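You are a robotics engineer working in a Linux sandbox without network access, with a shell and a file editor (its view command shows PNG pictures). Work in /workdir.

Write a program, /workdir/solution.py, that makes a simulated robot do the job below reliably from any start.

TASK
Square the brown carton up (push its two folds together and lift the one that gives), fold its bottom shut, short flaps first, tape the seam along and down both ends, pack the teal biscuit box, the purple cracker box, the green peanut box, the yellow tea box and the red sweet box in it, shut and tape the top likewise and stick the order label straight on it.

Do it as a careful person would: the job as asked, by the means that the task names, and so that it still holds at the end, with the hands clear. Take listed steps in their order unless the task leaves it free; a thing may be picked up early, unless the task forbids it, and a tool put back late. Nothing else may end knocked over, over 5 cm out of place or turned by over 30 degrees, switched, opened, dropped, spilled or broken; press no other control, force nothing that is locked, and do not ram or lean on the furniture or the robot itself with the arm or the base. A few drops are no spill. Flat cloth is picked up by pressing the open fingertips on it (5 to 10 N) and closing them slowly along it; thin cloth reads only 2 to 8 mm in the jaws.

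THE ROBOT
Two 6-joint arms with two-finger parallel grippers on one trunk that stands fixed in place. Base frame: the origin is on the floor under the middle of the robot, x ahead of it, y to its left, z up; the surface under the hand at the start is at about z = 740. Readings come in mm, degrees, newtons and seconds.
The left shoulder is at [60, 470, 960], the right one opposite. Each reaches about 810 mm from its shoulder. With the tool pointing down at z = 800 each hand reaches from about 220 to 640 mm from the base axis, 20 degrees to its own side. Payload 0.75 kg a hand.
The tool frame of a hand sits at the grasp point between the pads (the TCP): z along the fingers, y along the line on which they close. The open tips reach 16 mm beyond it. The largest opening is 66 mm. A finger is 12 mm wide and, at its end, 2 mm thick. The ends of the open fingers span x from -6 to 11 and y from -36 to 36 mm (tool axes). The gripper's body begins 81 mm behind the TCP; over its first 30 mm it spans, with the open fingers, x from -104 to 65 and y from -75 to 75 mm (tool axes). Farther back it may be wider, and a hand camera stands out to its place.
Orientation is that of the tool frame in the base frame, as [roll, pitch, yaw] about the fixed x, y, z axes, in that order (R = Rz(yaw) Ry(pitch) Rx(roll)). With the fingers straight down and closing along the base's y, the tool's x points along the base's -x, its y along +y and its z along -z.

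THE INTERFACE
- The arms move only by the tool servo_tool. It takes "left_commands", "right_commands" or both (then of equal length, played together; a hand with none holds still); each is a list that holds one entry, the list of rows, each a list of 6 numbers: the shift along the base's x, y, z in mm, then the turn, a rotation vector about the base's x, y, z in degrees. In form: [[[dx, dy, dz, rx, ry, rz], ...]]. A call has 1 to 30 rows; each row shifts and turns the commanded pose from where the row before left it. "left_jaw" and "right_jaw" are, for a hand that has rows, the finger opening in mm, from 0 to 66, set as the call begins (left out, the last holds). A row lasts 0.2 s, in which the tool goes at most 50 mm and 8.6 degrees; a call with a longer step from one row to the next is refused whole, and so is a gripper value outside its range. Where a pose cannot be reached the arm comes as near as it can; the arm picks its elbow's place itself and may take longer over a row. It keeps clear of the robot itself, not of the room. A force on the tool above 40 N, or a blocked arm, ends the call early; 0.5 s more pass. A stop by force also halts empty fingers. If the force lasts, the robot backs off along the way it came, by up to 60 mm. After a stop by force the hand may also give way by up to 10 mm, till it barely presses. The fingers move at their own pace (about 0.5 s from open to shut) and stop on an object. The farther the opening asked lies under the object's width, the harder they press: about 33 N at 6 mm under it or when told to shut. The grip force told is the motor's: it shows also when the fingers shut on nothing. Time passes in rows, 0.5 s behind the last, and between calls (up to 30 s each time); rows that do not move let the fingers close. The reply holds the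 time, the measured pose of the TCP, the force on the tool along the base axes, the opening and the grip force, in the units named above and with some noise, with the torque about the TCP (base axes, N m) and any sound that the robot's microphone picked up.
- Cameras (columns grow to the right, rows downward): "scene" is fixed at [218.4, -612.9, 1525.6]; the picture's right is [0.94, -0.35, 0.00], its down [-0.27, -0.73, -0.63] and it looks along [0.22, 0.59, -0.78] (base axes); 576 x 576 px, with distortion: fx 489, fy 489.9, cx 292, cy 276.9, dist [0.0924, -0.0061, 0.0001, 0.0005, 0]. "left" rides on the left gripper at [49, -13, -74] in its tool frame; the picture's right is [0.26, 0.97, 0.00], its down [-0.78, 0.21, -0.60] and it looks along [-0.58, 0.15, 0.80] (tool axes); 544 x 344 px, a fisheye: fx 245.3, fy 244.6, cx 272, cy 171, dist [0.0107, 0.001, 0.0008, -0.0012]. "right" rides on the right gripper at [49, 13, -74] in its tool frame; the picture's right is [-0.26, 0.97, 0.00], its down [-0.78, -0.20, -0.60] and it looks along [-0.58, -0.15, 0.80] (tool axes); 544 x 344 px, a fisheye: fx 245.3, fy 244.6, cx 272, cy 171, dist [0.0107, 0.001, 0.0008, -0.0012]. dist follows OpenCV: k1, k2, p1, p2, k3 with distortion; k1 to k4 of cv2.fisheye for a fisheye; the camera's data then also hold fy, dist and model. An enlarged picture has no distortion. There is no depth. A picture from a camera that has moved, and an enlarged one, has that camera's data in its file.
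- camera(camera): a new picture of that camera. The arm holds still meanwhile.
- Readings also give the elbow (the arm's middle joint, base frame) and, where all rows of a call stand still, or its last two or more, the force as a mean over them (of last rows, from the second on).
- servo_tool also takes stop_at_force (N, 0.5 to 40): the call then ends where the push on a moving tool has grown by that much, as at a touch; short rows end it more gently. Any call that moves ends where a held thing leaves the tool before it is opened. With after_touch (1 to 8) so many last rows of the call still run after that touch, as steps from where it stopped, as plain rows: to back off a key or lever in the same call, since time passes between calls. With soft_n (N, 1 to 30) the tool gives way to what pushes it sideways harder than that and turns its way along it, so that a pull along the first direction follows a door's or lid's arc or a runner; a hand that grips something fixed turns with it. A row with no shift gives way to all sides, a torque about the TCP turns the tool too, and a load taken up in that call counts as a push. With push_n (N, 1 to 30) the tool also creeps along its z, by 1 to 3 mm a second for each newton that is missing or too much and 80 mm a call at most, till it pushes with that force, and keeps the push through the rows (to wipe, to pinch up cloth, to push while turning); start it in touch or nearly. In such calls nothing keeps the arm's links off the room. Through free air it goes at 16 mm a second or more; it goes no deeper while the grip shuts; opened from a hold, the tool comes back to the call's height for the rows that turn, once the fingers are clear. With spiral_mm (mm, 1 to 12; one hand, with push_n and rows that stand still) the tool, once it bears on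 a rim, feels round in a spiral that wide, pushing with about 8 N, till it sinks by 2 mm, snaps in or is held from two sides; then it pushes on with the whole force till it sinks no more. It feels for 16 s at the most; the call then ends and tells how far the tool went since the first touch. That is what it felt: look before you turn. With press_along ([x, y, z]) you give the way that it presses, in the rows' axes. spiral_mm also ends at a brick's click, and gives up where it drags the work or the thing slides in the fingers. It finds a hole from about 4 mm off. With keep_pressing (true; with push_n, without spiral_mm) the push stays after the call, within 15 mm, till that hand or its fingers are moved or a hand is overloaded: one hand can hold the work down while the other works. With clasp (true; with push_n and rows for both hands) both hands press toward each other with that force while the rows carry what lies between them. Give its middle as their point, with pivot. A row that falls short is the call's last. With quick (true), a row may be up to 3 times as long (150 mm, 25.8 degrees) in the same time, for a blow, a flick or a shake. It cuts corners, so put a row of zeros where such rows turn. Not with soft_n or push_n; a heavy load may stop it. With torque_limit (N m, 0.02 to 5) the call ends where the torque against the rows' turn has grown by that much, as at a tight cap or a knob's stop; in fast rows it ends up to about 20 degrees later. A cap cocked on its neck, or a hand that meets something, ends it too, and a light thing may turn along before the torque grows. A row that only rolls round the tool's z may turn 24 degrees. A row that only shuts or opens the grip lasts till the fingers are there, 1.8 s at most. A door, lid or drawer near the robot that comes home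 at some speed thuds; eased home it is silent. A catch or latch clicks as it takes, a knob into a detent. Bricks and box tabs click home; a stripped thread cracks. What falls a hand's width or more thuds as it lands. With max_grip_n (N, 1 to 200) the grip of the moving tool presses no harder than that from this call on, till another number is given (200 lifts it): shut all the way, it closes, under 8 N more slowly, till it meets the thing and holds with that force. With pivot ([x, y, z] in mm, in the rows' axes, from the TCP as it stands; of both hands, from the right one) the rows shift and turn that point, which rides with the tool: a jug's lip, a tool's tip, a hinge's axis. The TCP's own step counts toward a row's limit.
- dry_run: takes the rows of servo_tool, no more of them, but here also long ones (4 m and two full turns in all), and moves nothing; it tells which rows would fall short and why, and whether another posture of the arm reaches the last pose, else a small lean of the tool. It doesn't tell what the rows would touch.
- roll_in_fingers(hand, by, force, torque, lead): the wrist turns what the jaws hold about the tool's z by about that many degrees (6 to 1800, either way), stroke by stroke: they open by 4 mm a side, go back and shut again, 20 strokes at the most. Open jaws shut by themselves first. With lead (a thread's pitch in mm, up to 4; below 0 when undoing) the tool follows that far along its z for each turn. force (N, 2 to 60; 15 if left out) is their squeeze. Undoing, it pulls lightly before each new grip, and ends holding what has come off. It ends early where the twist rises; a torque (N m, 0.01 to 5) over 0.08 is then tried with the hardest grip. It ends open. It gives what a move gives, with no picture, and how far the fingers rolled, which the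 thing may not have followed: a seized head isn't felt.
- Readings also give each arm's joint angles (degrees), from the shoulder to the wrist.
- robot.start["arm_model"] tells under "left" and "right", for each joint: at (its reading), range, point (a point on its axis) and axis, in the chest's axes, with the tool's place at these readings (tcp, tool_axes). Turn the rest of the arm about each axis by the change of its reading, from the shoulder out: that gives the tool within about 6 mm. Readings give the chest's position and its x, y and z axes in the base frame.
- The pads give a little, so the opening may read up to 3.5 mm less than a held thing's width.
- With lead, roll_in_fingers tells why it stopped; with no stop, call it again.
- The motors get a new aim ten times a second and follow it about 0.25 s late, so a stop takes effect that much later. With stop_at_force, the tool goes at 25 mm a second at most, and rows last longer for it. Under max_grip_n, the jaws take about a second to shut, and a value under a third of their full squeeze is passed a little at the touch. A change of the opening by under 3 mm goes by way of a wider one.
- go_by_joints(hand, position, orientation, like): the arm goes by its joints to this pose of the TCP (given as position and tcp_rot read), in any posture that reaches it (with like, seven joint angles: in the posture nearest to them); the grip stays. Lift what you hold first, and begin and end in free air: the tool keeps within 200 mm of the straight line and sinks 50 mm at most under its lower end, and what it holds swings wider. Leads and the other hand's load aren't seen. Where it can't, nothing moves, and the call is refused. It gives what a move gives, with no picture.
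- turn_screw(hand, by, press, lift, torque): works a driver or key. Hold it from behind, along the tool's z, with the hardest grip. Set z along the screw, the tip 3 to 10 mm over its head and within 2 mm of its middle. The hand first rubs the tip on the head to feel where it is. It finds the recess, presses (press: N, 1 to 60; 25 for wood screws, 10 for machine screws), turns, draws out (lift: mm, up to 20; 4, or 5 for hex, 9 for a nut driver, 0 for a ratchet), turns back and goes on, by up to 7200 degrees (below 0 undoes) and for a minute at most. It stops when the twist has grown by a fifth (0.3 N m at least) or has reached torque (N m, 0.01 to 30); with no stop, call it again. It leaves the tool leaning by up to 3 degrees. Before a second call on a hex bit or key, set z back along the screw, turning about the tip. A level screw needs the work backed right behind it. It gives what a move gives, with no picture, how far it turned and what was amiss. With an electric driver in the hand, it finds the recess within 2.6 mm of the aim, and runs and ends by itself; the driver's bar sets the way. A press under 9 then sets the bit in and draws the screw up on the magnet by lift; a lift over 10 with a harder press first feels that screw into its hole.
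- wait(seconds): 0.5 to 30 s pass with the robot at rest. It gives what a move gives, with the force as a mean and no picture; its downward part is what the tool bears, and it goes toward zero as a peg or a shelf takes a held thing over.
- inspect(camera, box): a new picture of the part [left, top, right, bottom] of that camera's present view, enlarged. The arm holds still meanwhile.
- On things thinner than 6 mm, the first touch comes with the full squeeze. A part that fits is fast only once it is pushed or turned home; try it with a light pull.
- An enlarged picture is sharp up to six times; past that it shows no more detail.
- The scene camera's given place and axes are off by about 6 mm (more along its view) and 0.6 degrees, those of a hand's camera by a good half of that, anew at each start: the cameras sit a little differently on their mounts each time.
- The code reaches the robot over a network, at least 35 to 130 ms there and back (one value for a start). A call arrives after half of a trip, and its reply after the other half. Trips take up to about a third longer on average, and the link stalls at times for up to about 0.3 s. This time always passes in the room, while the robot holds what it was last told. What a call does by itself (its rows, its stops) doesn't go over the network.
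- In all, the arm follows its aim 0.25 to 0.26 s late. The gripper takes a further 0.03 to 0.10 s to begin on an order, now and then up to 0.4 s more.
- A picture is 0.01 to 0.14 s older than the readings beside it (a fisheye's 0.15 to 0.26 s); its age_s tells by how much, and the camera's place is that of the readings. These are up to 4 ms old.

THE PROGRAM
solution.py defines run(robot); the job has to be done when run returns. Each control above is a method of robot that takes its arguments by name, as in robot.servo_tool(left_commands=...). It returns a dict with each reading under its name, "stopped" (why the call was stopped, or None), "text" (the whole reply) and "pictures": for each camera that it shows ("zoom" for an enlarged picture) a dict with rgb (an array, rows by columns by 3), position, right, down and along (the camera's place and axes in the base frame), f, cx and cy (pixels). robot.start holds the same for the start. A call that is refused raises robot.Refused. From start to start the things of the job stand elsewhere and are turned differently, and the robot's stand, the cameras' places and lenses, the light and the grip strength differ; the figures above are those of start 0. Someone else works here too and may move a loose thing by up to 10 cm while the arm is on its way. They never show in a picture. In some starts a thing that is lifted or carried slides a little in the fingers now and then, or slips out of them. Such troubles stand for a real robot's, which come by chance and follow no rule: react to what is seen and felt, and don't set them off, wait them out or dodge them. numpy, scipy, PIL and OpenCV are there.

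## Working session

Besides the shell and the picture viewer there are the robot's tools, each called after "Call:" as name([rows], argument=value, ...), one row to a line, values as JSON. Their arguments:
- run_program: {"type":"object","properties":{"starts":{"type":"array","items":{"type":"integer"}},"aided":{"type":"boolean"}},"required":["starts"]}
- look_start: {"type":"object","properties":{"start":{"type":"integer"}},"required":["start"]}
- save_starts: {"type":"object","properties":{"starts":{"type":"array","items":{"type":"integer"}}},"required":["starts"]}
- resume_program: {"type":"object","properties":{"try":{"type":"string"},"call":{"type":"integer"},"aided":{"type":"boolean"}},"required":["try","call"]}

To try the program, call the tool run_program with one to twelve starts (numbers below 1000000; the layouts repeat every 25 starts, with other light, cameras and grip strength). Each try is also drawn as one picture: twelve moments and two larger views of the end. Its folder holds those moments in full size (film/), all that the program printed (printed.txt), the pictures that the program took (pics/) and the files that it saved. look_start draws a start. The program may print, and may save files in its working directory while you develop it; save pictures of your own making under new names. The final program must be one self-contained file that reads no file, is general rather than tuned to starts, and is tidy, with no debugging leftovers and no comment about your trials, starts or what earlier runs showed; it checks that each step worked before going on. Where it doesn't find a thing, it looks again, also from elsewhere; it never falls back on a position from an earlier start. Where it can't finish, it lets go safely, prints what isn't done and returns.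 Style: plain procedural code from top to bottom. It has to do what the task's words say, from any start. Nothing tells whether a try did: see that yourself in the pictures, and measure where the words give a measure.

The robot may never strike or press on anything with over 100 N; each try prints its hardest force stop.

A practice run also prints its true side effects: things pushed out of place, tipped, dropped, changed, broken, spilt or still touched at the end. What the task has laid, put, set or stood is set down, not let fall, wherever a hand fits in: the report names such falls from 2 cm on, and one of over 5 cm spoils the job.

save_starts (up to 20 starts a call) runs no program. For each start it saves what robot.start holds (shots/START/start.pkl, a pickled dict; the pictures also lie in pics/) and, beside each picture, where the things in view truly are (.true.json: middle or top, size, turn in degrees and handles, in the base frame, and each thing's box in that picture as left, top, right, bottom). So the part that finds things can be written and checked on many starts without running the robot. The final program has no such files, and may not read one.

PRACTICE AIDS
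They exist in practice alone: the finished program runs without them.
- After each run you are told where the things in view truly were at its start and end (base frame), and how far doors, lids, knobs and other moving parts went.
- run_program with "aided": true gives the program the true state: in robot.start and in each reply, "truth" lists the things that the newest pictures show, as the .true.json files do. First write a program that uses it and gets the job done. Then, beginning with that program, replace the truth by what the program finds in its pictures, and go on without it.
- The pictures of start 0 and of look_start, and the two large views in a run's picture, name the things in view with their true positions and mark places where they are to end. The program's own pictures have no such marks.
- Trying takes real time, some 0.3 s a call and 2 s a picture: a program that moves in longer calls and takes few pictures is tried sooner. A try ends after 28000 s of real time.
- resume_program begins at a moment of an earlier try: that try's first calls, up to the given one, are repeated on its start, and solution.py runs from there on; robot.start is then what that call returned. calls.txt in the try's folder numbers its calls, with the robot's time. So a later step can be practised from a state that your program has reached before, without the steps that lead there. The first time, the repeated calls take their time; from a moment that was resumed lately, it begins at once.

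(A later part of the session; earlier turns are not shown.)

```bash
cd /workdir && cat src/40_square.py src/60_flaps.py
```

```text
# ---------------------------------------------------------------- squaring the carton up
# A lying carton's frame is on the table under its lowest wall, with x towards its top end and y towards the left fold.
# Its angle is that of the short walls: 2 when flat, 90 when square. Flat, it gives only if the fingertips' edges
# bear on the folds right between the two layers of card; pressed higher or lower, it lifts as a whole.

TIP_CORNERS = np.array([(x, y, 16) for x in (-3, 8) for y in (-2, 2)], float)
FINGER_SIDE = vec(-5.4, 0, 9.8)
OPENING = ((2, 12), (7, 17), (14, 20), (24, 18), (32, 11), (40, 7), (50, 5), (60, 4), (70, 4), (82, 3))  # angle, squeeze
LANDING_GAP, OVERFOLDING = 7, (88, 100, 112, 124, 135)


def shoved(angle, give):
    """How far the carton has gone to the right by this angle. At first the right hand shoves it up to the left one."""
    return give * np.interp(angle, (40, 82), (0, 1)) - LANDING_GAP


def opening_angles(tube):
    return [tube.angle] + [angle for angle, _ in OPENING if angle > tube.angle + 3]


@functools.cache
def leaning_away(angle, towards, least, roll):
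    """The left hand's steepest orientation in which its body clears the wall at this angle."""
    for tilt in range(least, 50, 3):
        R = aim(towards, tilt, roll)
        body = apply(tip(vec(0, 0, 0), R), surface(hand_blocks("left")))
        if (body[body[:, 2] < 160 * sin(angle)] @ vec(0, sin(angle), cos(angle))).min(initial=0) > -4:
            break
    return R


def left_fold_way(tube, give, along, towards, tilt, roll):
    """The closed fingertips stand against the left fold and lean away from the wall as it rises."""
    def at(angle, gap=0.0):
        R = leaning_away(min(round(angle, -1) + 10, 85), towards, tilt, roll)
        corners, height = TIP_CORNERS @ R.T, np.interp(angle, (40, 50, 82), (0, 4, 10) if give else (0, 0, 0))
        fold = 110 + CARD * sin(angle) - height * cos(angle) - shoved(angle, give)
        return tube.pose @ pose(vec(along, fold + gap, height) - (0, corners[:, 1].min(), corners[:, 2].min()), R)

    landing = at(tube.angle)
    return [shifted(landing, UP * 70), landing, *map(at, opening_angles(tube)), shifted(at(82, 30), UP * 70)]


def right_fold_way(tube, give, along, towards, first_tilt, last_tilt):
    """The side of the closed fingers takes the right fold up, leans over it, and presses it on past square and back."""
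    def at(angle, gap=0.0):
        tilt = np.interp(angle, (24, 45, 62, 82, 112, 135), (first_tilt, 2, -16, -25, -27, last_tilt))
        R = ry(-np.interp(angle, (100, 135), (0, 20))) @ aim(np.interp(angle, (24, 100), (towards, 85)), tilt)
        height = 2 * CARD + 150 * sin(angle) - np.interp(tube.angle, (4, 10), (0, 5))
        return tube.pose @ tip(vec(along, -110 - 150 * cos(angle) - shoved(angle, give) - gap, height), R, FINGER_SIDE)

    landing = at(tube.angle, 2 * LANDING_GAP + 1)
    past = map(at, opening_angles(tube) + [*OVERFOLDING, 120, 100, 85])
    return [shifted(landing, UP * 70), landing, *past, shifted(at(85, 40), UP * 50)]


def right_fold_options(tube):
    options = []
    for give, along, towards, first, last in itertools.product((0, 50, 100, 150), (-10, -36, 25), (85, 72), (23, 17), (-27, -12)):
        cost = give / 12 + abs(along + 15) / 10 + (85 - towards) / 8 + (23 - first) / 4 + (last + 27) / 3
        options.append(option(right_fold_way(tube, give, along, towards, first, last), cost, give=give, along=along))
    return options


def left_fold_options(tube, give, middle):
    options = []
    for along, towards, roll in itertools.product((42, 20, -2, -24, -44), (-100, -86, -72, -60), (0, 180)):
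        cost = abs(along - middle - 15) / 10 + ((towards + 86) / 11) ** 2 + roll / 120
        options.append(option(left_fold_way(tube, give, along, towards, 22 if roll else 25, roll), cost))
    return options


def squaring_score(tube):
    right = choose("right", right_fold_options(tube), 0, ["carton", "table", "left"], least=2)
    left = right and choose("left", left_fold_options(tube, right.give, right.along), 0, ["carton", "table", "right"], least=2)
    return min(left.score, right.score) if left else -math.inf


def dragging_options(tube, place):
    """The right hand's spread fingertips press on the flat carton and take it along."""
    options = []
    for across, towards, tilt in itertools.product((-80, -130), (0, 30, 60), (15, 30)):
        press = tip(vec(0, across, 12), aim(towards, tilt))
        way = [shifted(tube.pose @ press, UP * 50), tube.pose @ press, place @ press, shifted(place @ press, UP * 50)]
        options.append(option(way, tilt / 10 - across / 25))
    return options


def squaring_place(tube):
    """The flat carton where it lies or, if the hands hardly get at its folds there, at a better place nearby, if any."""
    best, best_score, places = tube, squaring_score(tube), []
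    turns = [turn for turn in range(-24, 25, 8) if abs(turn) < 10 or abs(turn_of(tube.pose) + turn) < 10]
    for x, y, turn in itertools.product((20, 0, -35, -70), (0, -15, 15, -30, 30, -45, 55), turns) if best_score < 6 else ():
        step = vec(x, y, 0, 0, 0, turn)
        swept = [placed(stepped(tube.pose, step * t), [between((-132, -260, 0), (132, 110, 12))])[0] for t in (0.5, 1)]
        moved = SimpleNamespace(pose=stepped(tube.pose, step), angle=tube.angle)
        if free_round("carton", swept) > 9 and apply(moved.pose, (0, -75, 0))[0] > 335:
            places.append((3 + norm(step[:3]) / 20 + abs(turn) / 8, moved))
    for cost, moved in sorted(places, key=lambda entry: entry[0]):
        if best_score < 12 - cost and (score := min(squaring_score(moved), 14) - cost) > best_score:
            best, best_score = moved, score
    return best if best_score > -math.inf else None


def clear_left_fold():
    """Carries the box that lies nearest to the left fold elsewhere."""
    name = min(S.boxes, key=lambda name: norm(S.boxes[name][:3, 3] - apply(S.tube.pose, (0, 130, 0))))
    S.room["kept free"] = placed(S.tube.pose, [between((-132, -260, -8), (132, 160, 0))])
    try:
        carry_nearer(name, ARMS)
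    finally:
        del S.room["kept free"]
    park(*ARMS)


def drag_tube(tube):
    above, start, end, away = approach("right", dragging_options(S.tube, tube.pose), 60, "the flat carton", ["carton"]).way
    run_way("right", [shifted(start, UP * 10), pressing(start, -UP * 7)], speed=12, hold=1)
    pull = unit(end[:3, 3] - start[:3, 3] + 1e-6) * 3
    run_way("right", [pressing(end, pull - UP * 7), end, away], speed=9, turn=3)
    note_tube(tube)
    park("right")


def touch_down(targets):
    """Lowers the fingertips till something holds them up. Tells for each hand how far above its target that is."""
    above = dict.fromkeys(targets, 2.5)
    for k in range(5):
        before = above
        both(*(pressing(shifted(targets[arm], UP * (before[arm] - 2.5)), -UP * 3) if arm in targets else None for arm in ARMS), speed=6, hold=1)
        above = {arm: where(arm)[2, 3] - targets[arm][2, 3] for arm in targets}
        if k and all(before[arm] - above[arm] < 1 for arm in targets):
            break
    return above


def most_force(arm, direction):
    """The force that the soft arm can bring up without its command running too far ahead."""
    rest, pushing = (servo_pose(arm, S.q[arm], direction * newtons, 0, 0) for newtons in (0, 10))
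    return 10 * 47 / norm((pushing - rest)[:3, 3])


def finger_distance():
    return norm(apply(where("left"), FINGERTIP) - apply(where("right"), FINGER_SIDE))


def square_up():
    """Squeezes the two folds and lifts the right one. The card springs back, so it is folded past square and held."""
    tube = S.tube
    best = approach("right", right_fold_options(tube), 0, "the right fold", ["carton", "table"], least=-3)
    left = approach("left", left_fold_options(tube, best.give, best.along), 0, "the left fold", ["carton", "table"], least=-3).way
    right, across, angles, flat = best.way, tube.pose[:3, 1], opening_angles(tube), tube.angle < 5
    both(shifted(left[1], UP * 18), shifted(right[1], UP * 18), speed=20)
    settle(*ARMS)
    on_table = shifted(right[1], UP * (TABLE - apply(right[1], TIP_CORNERS)[:, 2].min()))
    above = touch_down({"left": left[1], **({"right": on_table} if flat else {})})
    mark(f"landed {above}")
    if max(above.values()) > 6:
        raise Trouble("a fingertip did not come down beside the fold")
    left = [shifted(T, UP * above["left"]) for T in left]
    right = [shifted(T, UP * (above["right"] + S.fold_height) * flat) for T in right] if flat else right
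    both(pressing(left[1], -UP * 5), [shifted(right[1], UP), shifted(right[1], across * 3)], speed=5)
    settle("right", within=0.7)
    run_way("right", pressing(right[2], across * 5), speed=5, hold=2)
    mark("shoved")
    left, right = ([shifted(T, (where(arm) - way[2])[:3, 3] * (1, 1, 0)) for T in way] for arm, way in zip(ARMS, (left, right)))
    line = unit((apply(left[2], FINGERTIP) - apply(right[2], FINGER_SIDE)) * (1, 1, 0))
    squeezes = np.minimum(np.interp(angles, *zip(*OPENING)), most_force("right", line))
    for k, (angle, f) in enumerate(zip(angles, squeezes)):
        down = 3 + 0.4 * f if angle < 45 or not best.give else 0
        both(pressing(left[2 + k], -line * min(0.7 * f + 1, most_force("left", line)) - UP * down),
             pressing(right[2 + k], line * f - UP * (2 if angle < 5 else max(0, angle - 24) * f / 40)), speed=7, turn=4, hold=k == 0)
        mark(f"opening {angle} {f:.0f} {finger_distance():.1f}")
        if k == 0:
            closed = finger_distance()
        if flat and angle <= 24 and finger_distance() < 355:
            S.fold_height -= 1.4
            raise Trouble("a fingertip slid over the fold")
        if flat and angle == 24 and finger_distance() > closed - 4:
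            S.fold_height += 1
            both(pressing(left[2], -line * 4 - UP * 5), pressing(right[2], line * 5), speed=12)
            raise Trouble("the carton lifted without opening")
    square, *past, back1, back2, back3, away = right[2 + len(angles):]
    run_way("right", pressing(square, across * 3 - UP * 14), speed=8, hold=1)
    mark("pressed")
    run_way("left", left[-1], speed=20)
    S.room["carton"] = placed(tube.pose, [between((-132, -114 - best.give, 0), (132, 120 - best.give, 157))])
    park("left")
    for T in past:
        run_way("right", pressing(T, across - UP * 10), speed=10, turn=3)
        mark("past")
    call("wait", seconds=8)
    run_way("right", [back1, back2, back3, away], speed=12)
    mark("squared")
    note_tube(SimpleNamespace(pose=tube.pose @ pose((0, LANDING_GAP - best.give, 0)), angle=88))
    park("right")


# ---------------------------------------------------------------- standing it bottom up

HALF_TUBE = HEIGHT / 2 + LEGS
TUBE = 2 * vec(HALF_TUBE, HALF_LONG, HALF_WIDE)


def flap_grasp(oblique, pitch):
    """The fingers above and below the upper bottom flap, relative to the tube's middle."""
    return about((-108, 0, 76.75), ry(pitch)) @ pose((-108, -15, 76.75), frame((cos(oblique), sin(oblique), 0), (0, 0, -1)))


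def standing_options(tube, place):
    """Lifted, the tube comes into line with the fingers. It may land leaning, to rock upright between the loosened fingers."""
    def held_at(angle, share, above, pull):
        K = stepped(tube.pose, difference(tube.pose, place @ pose(R=rz(-90))) * share) @ pose((-HALF_WIDE * share, 0, above))
        K = K @ pose(R=ry(angle)) @ pose((-HALF_TUBE * share, 0, HALF_WIDE))
        return shifted(K, (-pull * sin(180 * share), 0, HALF_TUBE * (1 - share) * sin(angle)))

    options = []
    for oblique, pitch, pull, lean in itertools.product((0, 20, 35), (15, 25), (0, 40), (0, 9, 18)):
        grasp, inline = tube.pose @ pose(UP * HALF_WIDE) @ flap_grasp(oblique, pitch), flap_grasp(oblique, -3)
        swing = [held_at((90 - lean) * t, t, above, pull) @ flap_grasp(oblique, np.interp(t, (0, 0.45), (pitch, -3)))
                 for t, above in ((0, 22), (0.22, 24), (0.45, 24), (0.67, 24), (0.84, 24), (1, 18), (1, 0))]
        upright = pose((held_at(90, 1, 0, 0) @ inline)[:3, 3], swing[-1][:3, :3])
        room = free_round("carton", [block(T @ inverse(inline), TUBE) for T in swing[2:]])
        if room > 3:
            cost = abs(oblique - 20) / 8 + (pitch - 15) / 3 + pull / 20 + lean / 4 + max(0, 20 - room)
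            options.append(option([grasp @ pose((0, 0, -60)), grasp, *swing, upright, upright @ pose((0, 0, -62))], cost, to_tool=inverse(inline)))
    return options


def stand_up(place):
    best = approach("right", standing_options(find_tube(), place), 50, "the bottom flap", ["carton"])
    before, grasp, *swing, down, upright, away = best.way
    settle("right", within=3)
    run_way("right", grasp, speed=18)
    run_way("right", grasp, 0, hold=3)
    mark("pinched")
    S.load["right"] = load_of([block(best.to_tool, TUBE)], 1.5, best.to_tool[:3, 3])
    run_way("right", swing, speed=13, turn=5)
    settle("right", within=3)
    mark("swung")
    run_way("right", down, speed=6, hold=1)
    mark("down")
    S.load["right"] = EMPTY
    run_way("right", [down, down, upright], 26, speed=7)
    run_way("right", upright, 54, hold=1)
    mark("upright")
    run_way("right", away, speed=15)
    note_carton(standing(place, LEGS))


# ---------------------------------------------------------------- folding the flaps
# A finger presses a flap's edge straight down while it follows the edge's arc, so the light carton does not slide.

def edge_of(carton, side, angle, along, reach=FLAP):
    return apply(flap_frame(carton, side, angle), (CARD / 2, along, reach))


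def short_flap_way(carton, side, tilt, across):
    """One of the open fingers leans over the flap's edge and pushes it shut; then the two go down astride its hinge."""
    sign, way = (1 if side == LEFT_END else -1), []
    for angle in (0, 6, 12, 22, 35, 50, 65, 80, 95):
        R = carton.pose[:3, :3] @ ry(-sign * np.interp(angle, (50, 95), (30, 0))) @ aim(-90, tilt)
        back = 18 if angle <= 50 else 0
        face = vec(2.5, -sign * (35 + 0.42 * back), 16 - back)
        way.append(tip(edge_of(carton, side, angle, sign * across, FLAP if back else 57), R, face))
    for u, below in ((90, 12), (92, 35), (101, 35)):
        way.append(carton.pose @ tip(vec(sign * u, across, carton.legs + SIDES[side][2] - below), aim(-90, tilt)))
    return [shifted(way[0], UP * 45), shifted(way[0], UP * 10), *way]


def short_flap_options(carton, side):
    return [option(short_flap_way(carton, side, tilt, across), abs(tilt - 24) / 4) for tilt, across in ((18, -20), (24, -30), (30, -40))]


def fold_short_flap(side):
    """The card springs back, so the flap is squeezed far past shut and held there for a while."""
    *way, astride, low, squeeze = approach("right", short_flap_options(find_carton(), side), 66, "a short flap", ["carton"]).way
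    run_way("right", way[1], speed=15)
    settle("right")
    run_way("right", [pressing(T, -UP * force) for T, force in zip(way[2:], (3, 7, 7, 7, 7, 6, 5, 4, 4))]
            + [pressing(astride, -UP * 5)], speed=8, turn=4)
    mark("astride")
    run_way("right", pressing(low, -UP * 5), 50, speed=8)
    mark("low")
    run_way("right", squeeze, 22, speed=4, hold=3, max_grip_n=15)
    mark("squeezed")
    call("wait", seconds=10)
    run_way("right", [low, astride], 50, speed=8, max_grip_n=200)
    run_way("right", [shifted(astride, UP * 50), shifted(astride, UP * 130)], 66, speed=20)
    S.carton.flaps[side] = 90
    note_carton(S.carton)
    mark("left")


def long_flap_way(carton, side, steepest, skew):
    """The undersides of the spread fingers lie across the flap's edge."""
    way = []
    for angle in (0, 5, 10, 20, 30, 40, 50, 60, 70, *((80, 86) if side == NEAR else (76,))):
        tilt = min(steepest, 134 - angle) if side == NEAR else 60
        edge = edge_of(carton, side, angle, 10 if side == NEAR else -10) - carton.pose[:3, 1] * CARD / 2 * (1 if side == NEAR else -1)
        way.append(tip(edge, carton.pose[:3, :3] @ aim(-90, tilt) @ rotation(unit((1, 0, 0.27)) * skew), vec(13.4, 0, -4)))
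    return [shifted(way[0], UP * 40), shifted(way[0], UP * 10), *way]


def long_flap_options(carton, side):
    return [option(long_flap_way(carton, side, tilt, skew), (84 - tilt) / 4 + abs(skew) / 5)
            for tilt in ((84, 73, 62) if side == NEAR else (84,)) for skew in (0, -12, 12, -22, 22)]


def fold_long_flap(side):
    way = approach("right", long_flap_options(find_carton(), side), 36, "a long flap", ["carton"]).way
    run_way("right", way[1], speed=15)
    settle("right")
    run_way("right", [pressing(way[2], -UP * 3)] + [pressing(T, -UP * 8.5) for T in way[3:]], speed=8, turn=4)
    mark("long")
    if side == NEAR:
        call("wait", seconds=4)
        run_way("right", shifted(way[-2], UP * 110 + S.carton.pose[:3, 1] * 20))
    S.carton.flaps[side] = 50 if side == NEAR else 88
    note_carton(S.carton)


def on_top(carton, u, v, above, towards, tilt):
    return carton.pose @ tip(vec(u, v, carton.legs + HEIGHT + above), aim(towards, tilt))


def holding_options(carton):
    """The left hand's spread fingertips on both long flaps, at the left end."""
    return [option([on_top(carton, 84, 0, above, 180, tilt) for above in (70, 32, 4, 0)], abs(tilt - 48) / 3) for tilt in (40, 48, 56)]


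def hold_flaps():
    way = approach("left", holding_options(find_carton()), 62, "the long flaps", ["carton"]).way
    run_way("left", way[1])
    settle("left")
    run_way("left", [way[2], pressing(way[3], -UP * 18)], speed=10)
    run_way("right", [goal("right"), shifted(goal("right"), UP * 40 - S.carton.pose[:3, 0] * 20)], speed=15)
    S.carton.flaps = [90] * 4
    note_carton(S.carton)
    mark("held")
```

```bash
cd /workdir && cat src/70_tape.py src/75_flip.py src/80_pack.py
```

```text
# ---------------------------------------------------------------- taping

HANDLE = vec(-37.3, -17.7, -16.4)
GUN_HELD = pose((-50, -17.7, -6), ry(-50) @ aim(0, 0, 180))  # lifted, it swings till its handle rests on the hand


def gun_load(held):
    """The gun as a load, given the tool's pose in the gun's frame."""
    to_tool = inverse(held)
    return load_of(placed(to_tool, GUN), 5.5, apply(to_tool, (20, 0, 0)), apply(to_tool, ROLLER), seat=-1)


SEATED_GUN = gun_load(GUN_HELD)


def gun_options(G, heights=(110, 45, 0)):
    """The fingers astride the front of the handle; a little askew where the wrist needs that."""
    options = []
    for pitch, lean, turn in itertools.product((33, 22), (0, -6, 6, -11, 11), (0, -5, 5)):
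        grasp = tip(HANDLE, rz(turn) @ rx(lean) @ ry(-pitch) @ aim(0, 0, 180), vec(0, 0, 16))
        options.append(option([shifted(G @ grasp, UP * up) for up in heights], (33 - pitch) / 5 + abs(lean) / 2 + abs(turn) / 2, grasp=grasp))
    return options


def put_gun_back():
    above = approach("right", gun_options(S.gun_home, (115, 75)), 22, "the gun's place", least=-3)
    T = S.gun_home @ above.grasp
    run_way("right", above.way[1])
    settle("right", within=4)
    run_way("right", shifted(T, UP * 45), speed=15)
    S.load["right"] = EMPTY
    run_way("right", [pressing(shifted(T, UP * 25), UP * 3), pressing(shifted(T, UP * 2), UP)], speed=6, hold=2)
    run_way("right", goal("right"), 50, hold=2)
    run_way("right", shifted(T, UP * 60), speed=15)
    note_gun(S.gun_home)


def gun_at(carton, held, u, above, lean):
    """The tool pose that has the roller's axis over the seam, this far above the top, with the gun leaning along it."""
    R = carton.pose[:3, :3] @ ry(-lean) @ np.column_stack([(0, 0, -1), (-1, 0, 0), (0, 1, 0)])
    return tip(apply(carton.pose, (u, 0, carton.legs + HEIGHT + above)), R, ROLLER) @ held


def fetch_gun():
    grasp = approach("right", gun_options(S.gun), 50, "the tape gun", ["gun"]).grasp
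    T = find_gun() @ grasp
    run_way("right", shifted(T, UP * 40))
    settle("right")
    run_way("right", T, speed=12)
    run_way("right", T, 0, hold=6, max_grip_n=18)
    mark("gun gripped")
    run_way("right", [pressing(shifted(T, UP * 30), UP * 4), pressing(shifted(T, UP * 125), UP * 5.5)], speed=12)
    run_way("right", pressing(goal("right"), UP * 5.5), 0, hold=2, max_grip_n=200)
    S.load["right"], S.force["right"] = SEATED_GUN, np.zeros(3)
    del S.room["gun"]
    mark("gun lifted")


def taping_way(carton, held):
    """Up the right end, along the seam and down the left end, hopping over the edges: the stages of the gun's way."""
    wall = HALF_LONG + ROLLER_RADIUS
    stages = dict(start=[(-wall - 30, -25, 8), (-wall - 14, -47, 8)], first_end=[(-wall, -47, 8), (-wall, -7, 8)],
                  hop_up=[(-wall - 4, -3, 8), (-wall - 3, 21, 3), (-103, 21, 0)], first_half=[(-103, 12, 0), (-50, 12, 0)],
                  second_half=[(0, 12, 0), (98, 12, 0)],
                  hop_down=[(98, 22, 0), *((108, 22, lean) for lean in (-10, -22, -34, -46, -58)), (wall + 7, 16, -58), (wall + 7, -7, -58)],
                  last_end=[(wall, -7, -58), (wall, -42, -58)], cut=[(wall, -42, lean) for lean in (-49, -40, -32)],
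                  away=[(wall + 40, -40, -32), (wall + 30, 50, -25), (40, 70, 0)])
    return SimpleNamespace(**{name: [gun_at(carton, held, *place) for place in places] for name, places in stages.items()})


def taping_options(carton, held=GUN_HELD):
    return [option([T for stage in vars(taping_way(carton, held)).values() for T in stage])]


def steadying_options(carton):
    """The left hand's closed fingertips on the far edge of the top, clear of the gun."""
    return [option([on_top(carton, 60, -62, above, towards, tilt) for above in (45, 6, 0)], abs(towards - 130) / 3 + (tilt - 58) / 2)
            for towards in (120, 130, 140) for tilt in (58, 66)]


def tape_seam():
    held, carton = find_gun_in_hand(), find_carton()
    way, u = taping_way(carton, held), carton.pose[:3, 0]

    def roll(stage, force, speed):
        run_way("right", [pressing(T, force) for T in stage], speed=speed, turn=5, hold=1)

    approach("right", taping_options(carton, held), opening("right"), "the seam", ["carton", "left"], least=-5)
    mark("gun ready")
    way = taping_way(carton, find_gun_in_hand())
    run_way("right", way.start, speed=20)
    settle("right")
    run_way("right", way.first_end[0], speed=4)
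    roll(way.first_end[:1], u * 9, 4)
    mark("touch")
    roll(way.first_end[1:], u * 9, 5)
    mark("first end")
    run_way("right", way.hop_up, speed=6)
    way = taping_way(carton, find_gun_in_hand())
    run_way("right", way.hop_up[-1], speed=6)
    settle("right")
    roll(way.first_half[:1], -UP * 8, 4)
    roll(way.first_half[1:], -UP * 8, 8)
    mark("first half")
    run_way("left", [goal("left"), shifted(goal("left"), UP * 30)], speed=15)
    steady = approach("left", steadying_options(carton), 0, "the carton's top", ["carton", "right"]).way
    run_way("left", [steady[1], pressing(steady[2], -UP * 18)], speed=10)
    mark("steady")
    roll(way.second_half, -UP * 8, 8)
    mark("second half")
    run_way("right", way.hop_down, speed=6)
    way = taping_way(carton, find_gun_in_hand())
    run_way("right", way.hop_down[-1], speed=6)
    settle("right")
    roll(way.last_end[:1], -u * 10, 4)
    mark("touch")
    roll(way.last_end[1:], -u * 10, 5)
    mark("last end")
    roll(way.cut, -u * 8, 5)
    mark("cut")
    run_way("right", way.away[0], speed=8)
    run_way("right", way.away[1:], speed=20)
    mark("away")
    run_way("left", steady[::-1], speed=20)


# ---------------------------------------------------------------- turning the carton over

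CLASP_HEIGHT, CLASP_LIFT, CLASP_FORCE = 112, 165, 8


def turning_over(start, end, sense):
    """The poses of the carton's frame, raised to the height at which it is clasped: up, round and down."""
    stages = [(0, CLASP_HEIGHT), *((t, CLASP_LIFT) for t in np.linspace(0, 1, 13)), (1, CLASP_LIFT - 15),
              (1, LEGS + HEIGHT - CLASP_HEIGHT)]
    poses = [stepped(start, difference(start, end) * t) @ pose(UP * height, rx(sense * 180 * t)) for t, height in stages]
    for C in poses[1:-2]:
        C[0, 3] += max(0, 350 - apply(C, (HALF_LONG, 0, 0))[0])
    return poses


def clasp_way(poses, side, turns):
    """A hand's way on the carton's left (1) or right (-1) end, from clear of the wall to clear of it again."""
    way = [C @ tip(vec(side * HALF_LONG, 0, 0), R) for C, R in zip(poses, turns)]
    return [shifted(way[0], poses[0][:3, 0] * 18 * side + UP * 8), *way, shifted(way[-1], poses[-1][:3, 0] * 15 * side + UP * 10)]


def driver_options(start, end):
    """The left hand turns the carton with its spread fingertips, on which it rocks to keep off the table."""
    options = []
    for sense, roll, first, last in itertools.product((1, -1), (0, 180), (15, 30, 42), (20, 32, 45)):
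        pitches = [first] + [0] * 13 + [-0.7 * last, -last]
        way = clasp_way(turning_over(start, end, sense), 1, [aim(180, 90 - pitch, roll) for pitch in pitches])
        options.append(option(way, (first + last) / 20))
    return options


def pivot_options(poses):
    """The carton turns on the right hand's closed fingertips."""
    options = []
    for oblique, tilt, roll in itertools.product((-45, -35, -20), (50, 60, 70), (-60, 0, 60, 120, 180)):
        R = aim(oblique, tilt, roll)
        if apply(tip(vec(0, 0, 0), R), surface(hand_blocks("right")))[:, 0].max() < -18:
            way = clasp_way(poses, -1, itertools.repeat(R))
            options.append(option(way, 25 * (1 - cos(oblique) * sin(tilt))))
    return options


def clasp(left_way, right_way, poses):
    """Both hands press on the carton's ends while they go their ways."""
    left, right = ([pressing(T, sign * CLASP_FORCE * C[:3, 0]) for T, C in zip(way[1:], poses)]
                   for way, sign in ((left_way, -1), (right_way, 1)))
    settle(*ARMS)
    both([left_way[1], left[0]], [right_way[1], right[0]], speed=6, hold=2)
    mark("clasped")
    both(left[1:], right[1:], speed=11, turn=5, hold=2)
    mark("moved")
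    both(left_way[-2:], right_way[-2:], speed=8)


def turn_over(place):
    start = find_carton().pose
    driver = approach("left", driver_options(start, place), 60, "the carton's left end", ["carton"], least=0)
    poses = turning_over(start, place, 0)
    clasp(driver.way, approach("right", pivot_options(poses), 0, "the carton's right end", ["carton"], least=0).way, poses)
    note_carton(standing(place, 0))


def sliding_options(carton, place):
    """The left hand's spread fingertips and the right hand's closed ones shove the carton along the table."""
    poses = [stepped(carton.pose, difference(carton.pose, place) * t) @ pose(UP * (70 + carton.legs / 2)) for t in np.linspace(0, 1, 6)]
    return poses, [option(clasp_way(poses, 1, itertools.repeat(aim(180, tilt))), abs(tilt - 50) / 5) for tilt in (35, 42, 50, 60)]


def slide_carton(place):
    poses, options = sliding_options(S.carton, place)
    driver = approach("left", options, 60, "the carton's left end", ["carton"], least=0)
    pivot = approach("right", pivot_options(poses), 0, "the carton's right end", ["carton"], least=0)
    clasp(driver.way, pivot.way, poses)
    note_carton(standing(place, S.carton.legs, S.carton.flaps))


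# ---------------------------------------------------------------- packing

GRIP_DEPTH, GRIP_INSET, PACK_TILT = 10, 15, 26


def box_grasp(name, turn, along, tilt, roll=0, depth=GRIP_DEPTH):
    """The tool pose in a box's frame."""
    return pose(R=rz(turn)) @ tip(vec(along, 0, S.sizes[name][2] / 2 - depth), aim(0, tilt, roll))


def from_above(T, cost=0.0, **more):
    return option([shifted(T, UP * 55 - T[:3, 2] * 15), T], cost, **more)


def packing_grasps(name, T):
    grasps = [(box_grasp(name, turn, S.sizes[name][0] / 2 - GRIP_INSET, tilt), tilt) for turn in (0, 180) for tilt in (14, 20, 26)]
    return [from_above(T @ grasp, (tilt - 14) / 3, grasp=grasp) for grasp, tilt in grasps]


def jaw_for(name):
    return min(66, S.sizes[name][1] + 20)


def holds_box(arm, name):
    return -5 < opening(arm) - S.sizes[name][1] < 3


def has_moved(before, now):
    return norm(difference(before, now) / (12, 12, 4, 6, 6, 6)) > 1


def pick_box(arm, name, options):
    """Grips the box in the best of these ways and lifts it. Tells whether the hand has it."""
    expected = S.boxes[name]
    best = approach(arm, options, jaw_for(name), f"the {name} box", [name])
    rise = best.way[0][:3, 3] - best.way[1][:3, 3]
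    found = find_box(name)
    if has_moved(expected, found):
        return False
    T = found @ best.grasp
    run_way(arm, [shifted(T, rise), shifted(T, UP * 20)])
    settle(arm)
    run_way(arm, T, speed=10)
    if (where(arm) - T)[2, 3] < 5:
        settle(arm)
        run_way(arm, goal(arm), 0, hold=3)
    mark("gripped")
    if holds_box(arm, name):
        S.grasp, to_tool = best.grasp, inverse(best.grasp)
        S.load[arm] = load_of([block(to_tool, S.sizes[name])], 1, to_tool[:3, 3])
        run_way(arm, shifted(T, rise), speed=18)
        mark("lifted")
    if holds_box(arm, name):
        del S.room[name]
        return True
    S.load[arm] = EMPTY
    run_way(arm, goal(arm), 66, hold=2)
    run_way(arm, shifted(T, rise), speed=18)
    return False


def put_box(arm, name, places):
    best = approach(arm, places, opening(arm), f"a place for the {name} box", least=-2)
    T = best.way[1]
    run_way(arm, shifted(T, UP * 12))
    settle(arm)
    run_way(arm, shifted(T, -UP), speed=8, hold=1)
    run_way(arm, goal(arm), jaw_for(name), hold=2)
    S.load[arm] = EMPTY
    run_way(arm, best.way[0], speed=20)
    note_box(name, T @ inverse(S.grasp))


def packer_for(name, T, packers, least):
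    """The arm that can grip a box lying so in the way that packing needs, if there is one."""
    ranked = [(best.score, arm) for arm in packers if (best := choose(arm, packing_grasps(name, T), jaw_for(name), [name, *ARMS], least=5))]
    return max(ranked)[1] if ranked and max(ranked)[0] > least else None


def handy_places(name, carrier, packers):
    """Places on the table from which the box can be packed, the likeliest first."""
    places = []
    for arm, x, y, swing in itertools.product(packers, range(345, 630, 35), range(-330, 340, 35), (0, -25, 25)):
        reach = [norm((x, y) - SHOULDER[a][:2]) for a in (arm, carrier)]
        T = on_table(x, y, heading((x, y) - SHOULDER[arm][:2]) + swing, S.sizes[name][2] / 2)
        if max(reach) < 690 and y < S.leftmost and (room := free_round(name, [block(T, S.sizes[name])])) > 20:
            places.append((sum(max(0, r - 540) for r in reach) + abs(swing) - 2 * min(room, 50), T))
    return (T for _, T in sorted(places, key=lambda place: place[0]) if packer_for(name, T, packers, 16))


def any_grasps(name, T):
    grasps = [(box_grasp(name, turn, along * S.sizes[name][0], tilt, roll, 14), tilt / 15 + abs(along) * 4)
              for turn in (0, 180) for along in (0, -0.3) for tilt in (0, 18, 34, 48) for roll in (0, 180)]
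    return [from_above(T @ grasp, cost, grasp=grasp) for grasp, cost in grasps]


def carry_nearer(name, packers):
    """Carries the box to a handy place, if a hand can grip it where it lies."""
    ranked = [(best.score, arm, best) for arm in ARMS for grasp in any_grasps(name, S.boxes[name])
              if (best := choose(arm, [grasp], jaw_for(name), [name, *ARMS], least=5))]
    places = {arm: list(itertools.islice(handy_places(name, arm, packers), 80)) for arm in {entry[1] for entry in ranked}}
    for _, arm, grasp in sorted(ranked, key=lambda entry: -entry[0]):
        ends = [from_above(T @ pose(R=rz(turn)) @ grasp.grasp, k / 5) for k, T in enumerate(places[arm]) for turn in (0, 180)]
        end = choose(arm, ends, jaw_for(name), [name, *ARMS], least=8)
        if end:
            park(ARMS[arm == "left"])
            if pick_box(arm, name, [option(grasp.way, grasp=grasp.grasp)]):
                put_box(arm, name, [option(end.way)])
            return True
    return False


def nearer_arm(name):
    return min(ARMS, key=lambda arm: norm(S.boxes[name][:3, 3] - SHOULDER[arm]))


def can_grip(name, T):
    return any(choose(arm, any_grasps(name, T), jaw_for(name), [name, *ARMS], least=5) for arm in ARMS)


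def pulling_options(name):
    """The fingertips pull the box by its top towards the nearer shoulder. Pressed well behind its front edge, it does not roll."""
    T, size, shoulder = S.boxes[name], S.sizes[name], SHOULDER[nearer_arm(name)]
    home, options = heading(shoulder - T[:3, 3]), []
    for way_off, distance in itertools.product((0, -25, 25, -50, 50, -75, 75), (45, 80, 120)):
        way = rz(home + way_off)[:, 0]
        room = free_round(name, [block(shifted(T, way * distance * t), size) for t in (0.25, 0.5, 0.75, 1)])
        left_over = norm((T[:3, 3] + way * distance - shoulder)[:2])
        if room > 6 and left_over > 400:
            to_edge = 1 / np.abs(2 * way @ T[:3, :2] / size[:2]).max()
            spot = way * np.clip(to_edge - 0.9 * size[2], 6 - to_edge, 10) + UP * size[2] / 2
            cost = max(left_over - 540, 0) / 4 - min(room, 25) / 2 + distance / 20 - 30 * can_grip(name, shifted(T, way * distance))
            for swing, tilt in itertools.product((0, -20, 20), (30, 42, 54)):
                press = tip(T[:3, 3] + spot, aim(home + 180 + swing, tilt))
                end = shifted(press, way * distance)
                options.append(option([shifted(press, UP * 35), press, end, shifted(end, UP * 45)], cost + abs(swing) / 10))
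    return options


def best_pull(name):
    return choose(nearer_arm(name), pulling_options(name), 16, [name, *ARMS])


def pull_nearer(name):
    """Pulls the box nearer, if a hand can do that."""
    arm, best, expected = nearer_arm(name), best_pull(name), S.boxes[name]
    if not best:
        return False
    park(ARMS[arm == "left"])
    travel(arm, best.first, 16)
    if has_moved(expected, find_box(name)):
        return True
    _, press, end, away = (shifted(T, (S.boxes[name] - expected)[:3, 3]) for T in best.way)
    run_way(arm, shifted(press, UP * 12))
    settle(arm)
    run_way(arm, [press, pressing(press, -UP * 6)], speed=6, hold=1)
    mark("pressed")
    run_way(arm, pressing(end, -UP * 6), speed=10, hold=1)
    mark("dragged")
    run_way(arm, [end, away], speed=15)
    note_box(name, shifted(S.boxes[name], (end - press)[:3, 3]))
    find_box(name)
    return True


def take_box():
    """Picks up the next box, after moving boxes or the carton where that is needed. Returns the box's name and the arm."""
    names = [name for name in BOXES if name not in S.packed]
    for _ in range(14):
        packers = packers_of(S.carton)
        for group in (names[:-1], names[-1:]) if packers else ():
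            name, arm = next(((name, arm) for name in group if (arm := packer_for(name, S.boxes[name], packers, 10))), (None, None))
            if name:
                park(ARMS[arm == "left"])
                if pick_box(arm, name, packing_grasps(name, S.boxes[name])):
                    return name, arm
                break
            if any(carry_nearer(name, packers) for name in group) or any(map(pull_nearer, group)):
                break
        else:
            park(*ARMS)
            slide_carton(packing_place(S.carton, can_slide))
            park(*ARMS)
            find_carton()
    raise Trouble("no further box could be picked up")


def in_carton(carton, u, z):
    """The hand leans across the carton, so that its two cameras pass the long flaps."""
    return carton.pose @ tip(vec(u, -44, z), ry(-u / 5) @ aim(-90, PACK_TILT))


def packers_of(carton):
    way = [in_carton(carton, *place) for place in ((0, 262), (-37, 102), (-37, 57), (37, 57), (37, 102))]
    return [arm for arm in ARMS if choose(arm, [option(way)], 50, ["carton", *ARMS], least=0)]


def slot(widths):
    """For the last of the boxes with these widths: where along the carton it is lowered, how far it pushes and where it stays.

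    The hand fits only into the middle, so each box is lowered there and pushes the one before it aside. The fifth goes on top.
    """
    first, second, third = (widths + [0, 0])[:3]
    right, left = max(-37, first + second / 2 - 108.5), min(37, 108.5 - second - third / 2)
    gaps = [(right - second / 2 + face) / 2 for face in (34 - second / 2, left - 1 - third / 2)]
    return ((-30,) * 3, (29, right, 34), (gaps[0], left, left - 1), (gaps[1],) * 3, (0,) * 3)[len(widths) - 1]


def pack_box():
    name, arm = take_box()
    carton = find_carton()
    lowered, pushed, stays = slot([S.sizes[box][1] for box in S.packed + [name]])
    floor = 8 + (max(S.sizes[box][2] for box in S.packed[2:]) if len(S.packed) == 4 else 0)
    height = max(57, floor + 2 - apply(in_carton(standing(np.eye(4), 0), 0, 0), S.load[arm].points)[:, 2].min())
    way = [in_carton(carton, u, z) for u, z in ((0, 262), (lowered, height + 45), (lowered, height))]
    approach(arm, [option(way)], opening(arm), "the carton", ["carton"], least=-2)
    settle(arm, within=4)
    run_way(arm, way[1], speed=20)
    settle(arm)
    mark("in")
    run_way(arm, way[2], speed=8)
    mark("down")
    if pushed != lowered:
        run_way(arm, in_carton(carton, pushed, height), speed=8, hold=1)
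        mark("pushed")
        run_way(arm, in_carton(carton, stays, height), speed=12)
    run_way(arm, goal(arm), opening(arm) + 12, hold=2)
    S.load[arm] = EMPTY
    S.packed.append(name)
    mark("released")
    run_way(arm, [in_carton(carton, stays, height + 45), in_carton(carton, 0, 235)], speed=25)
```

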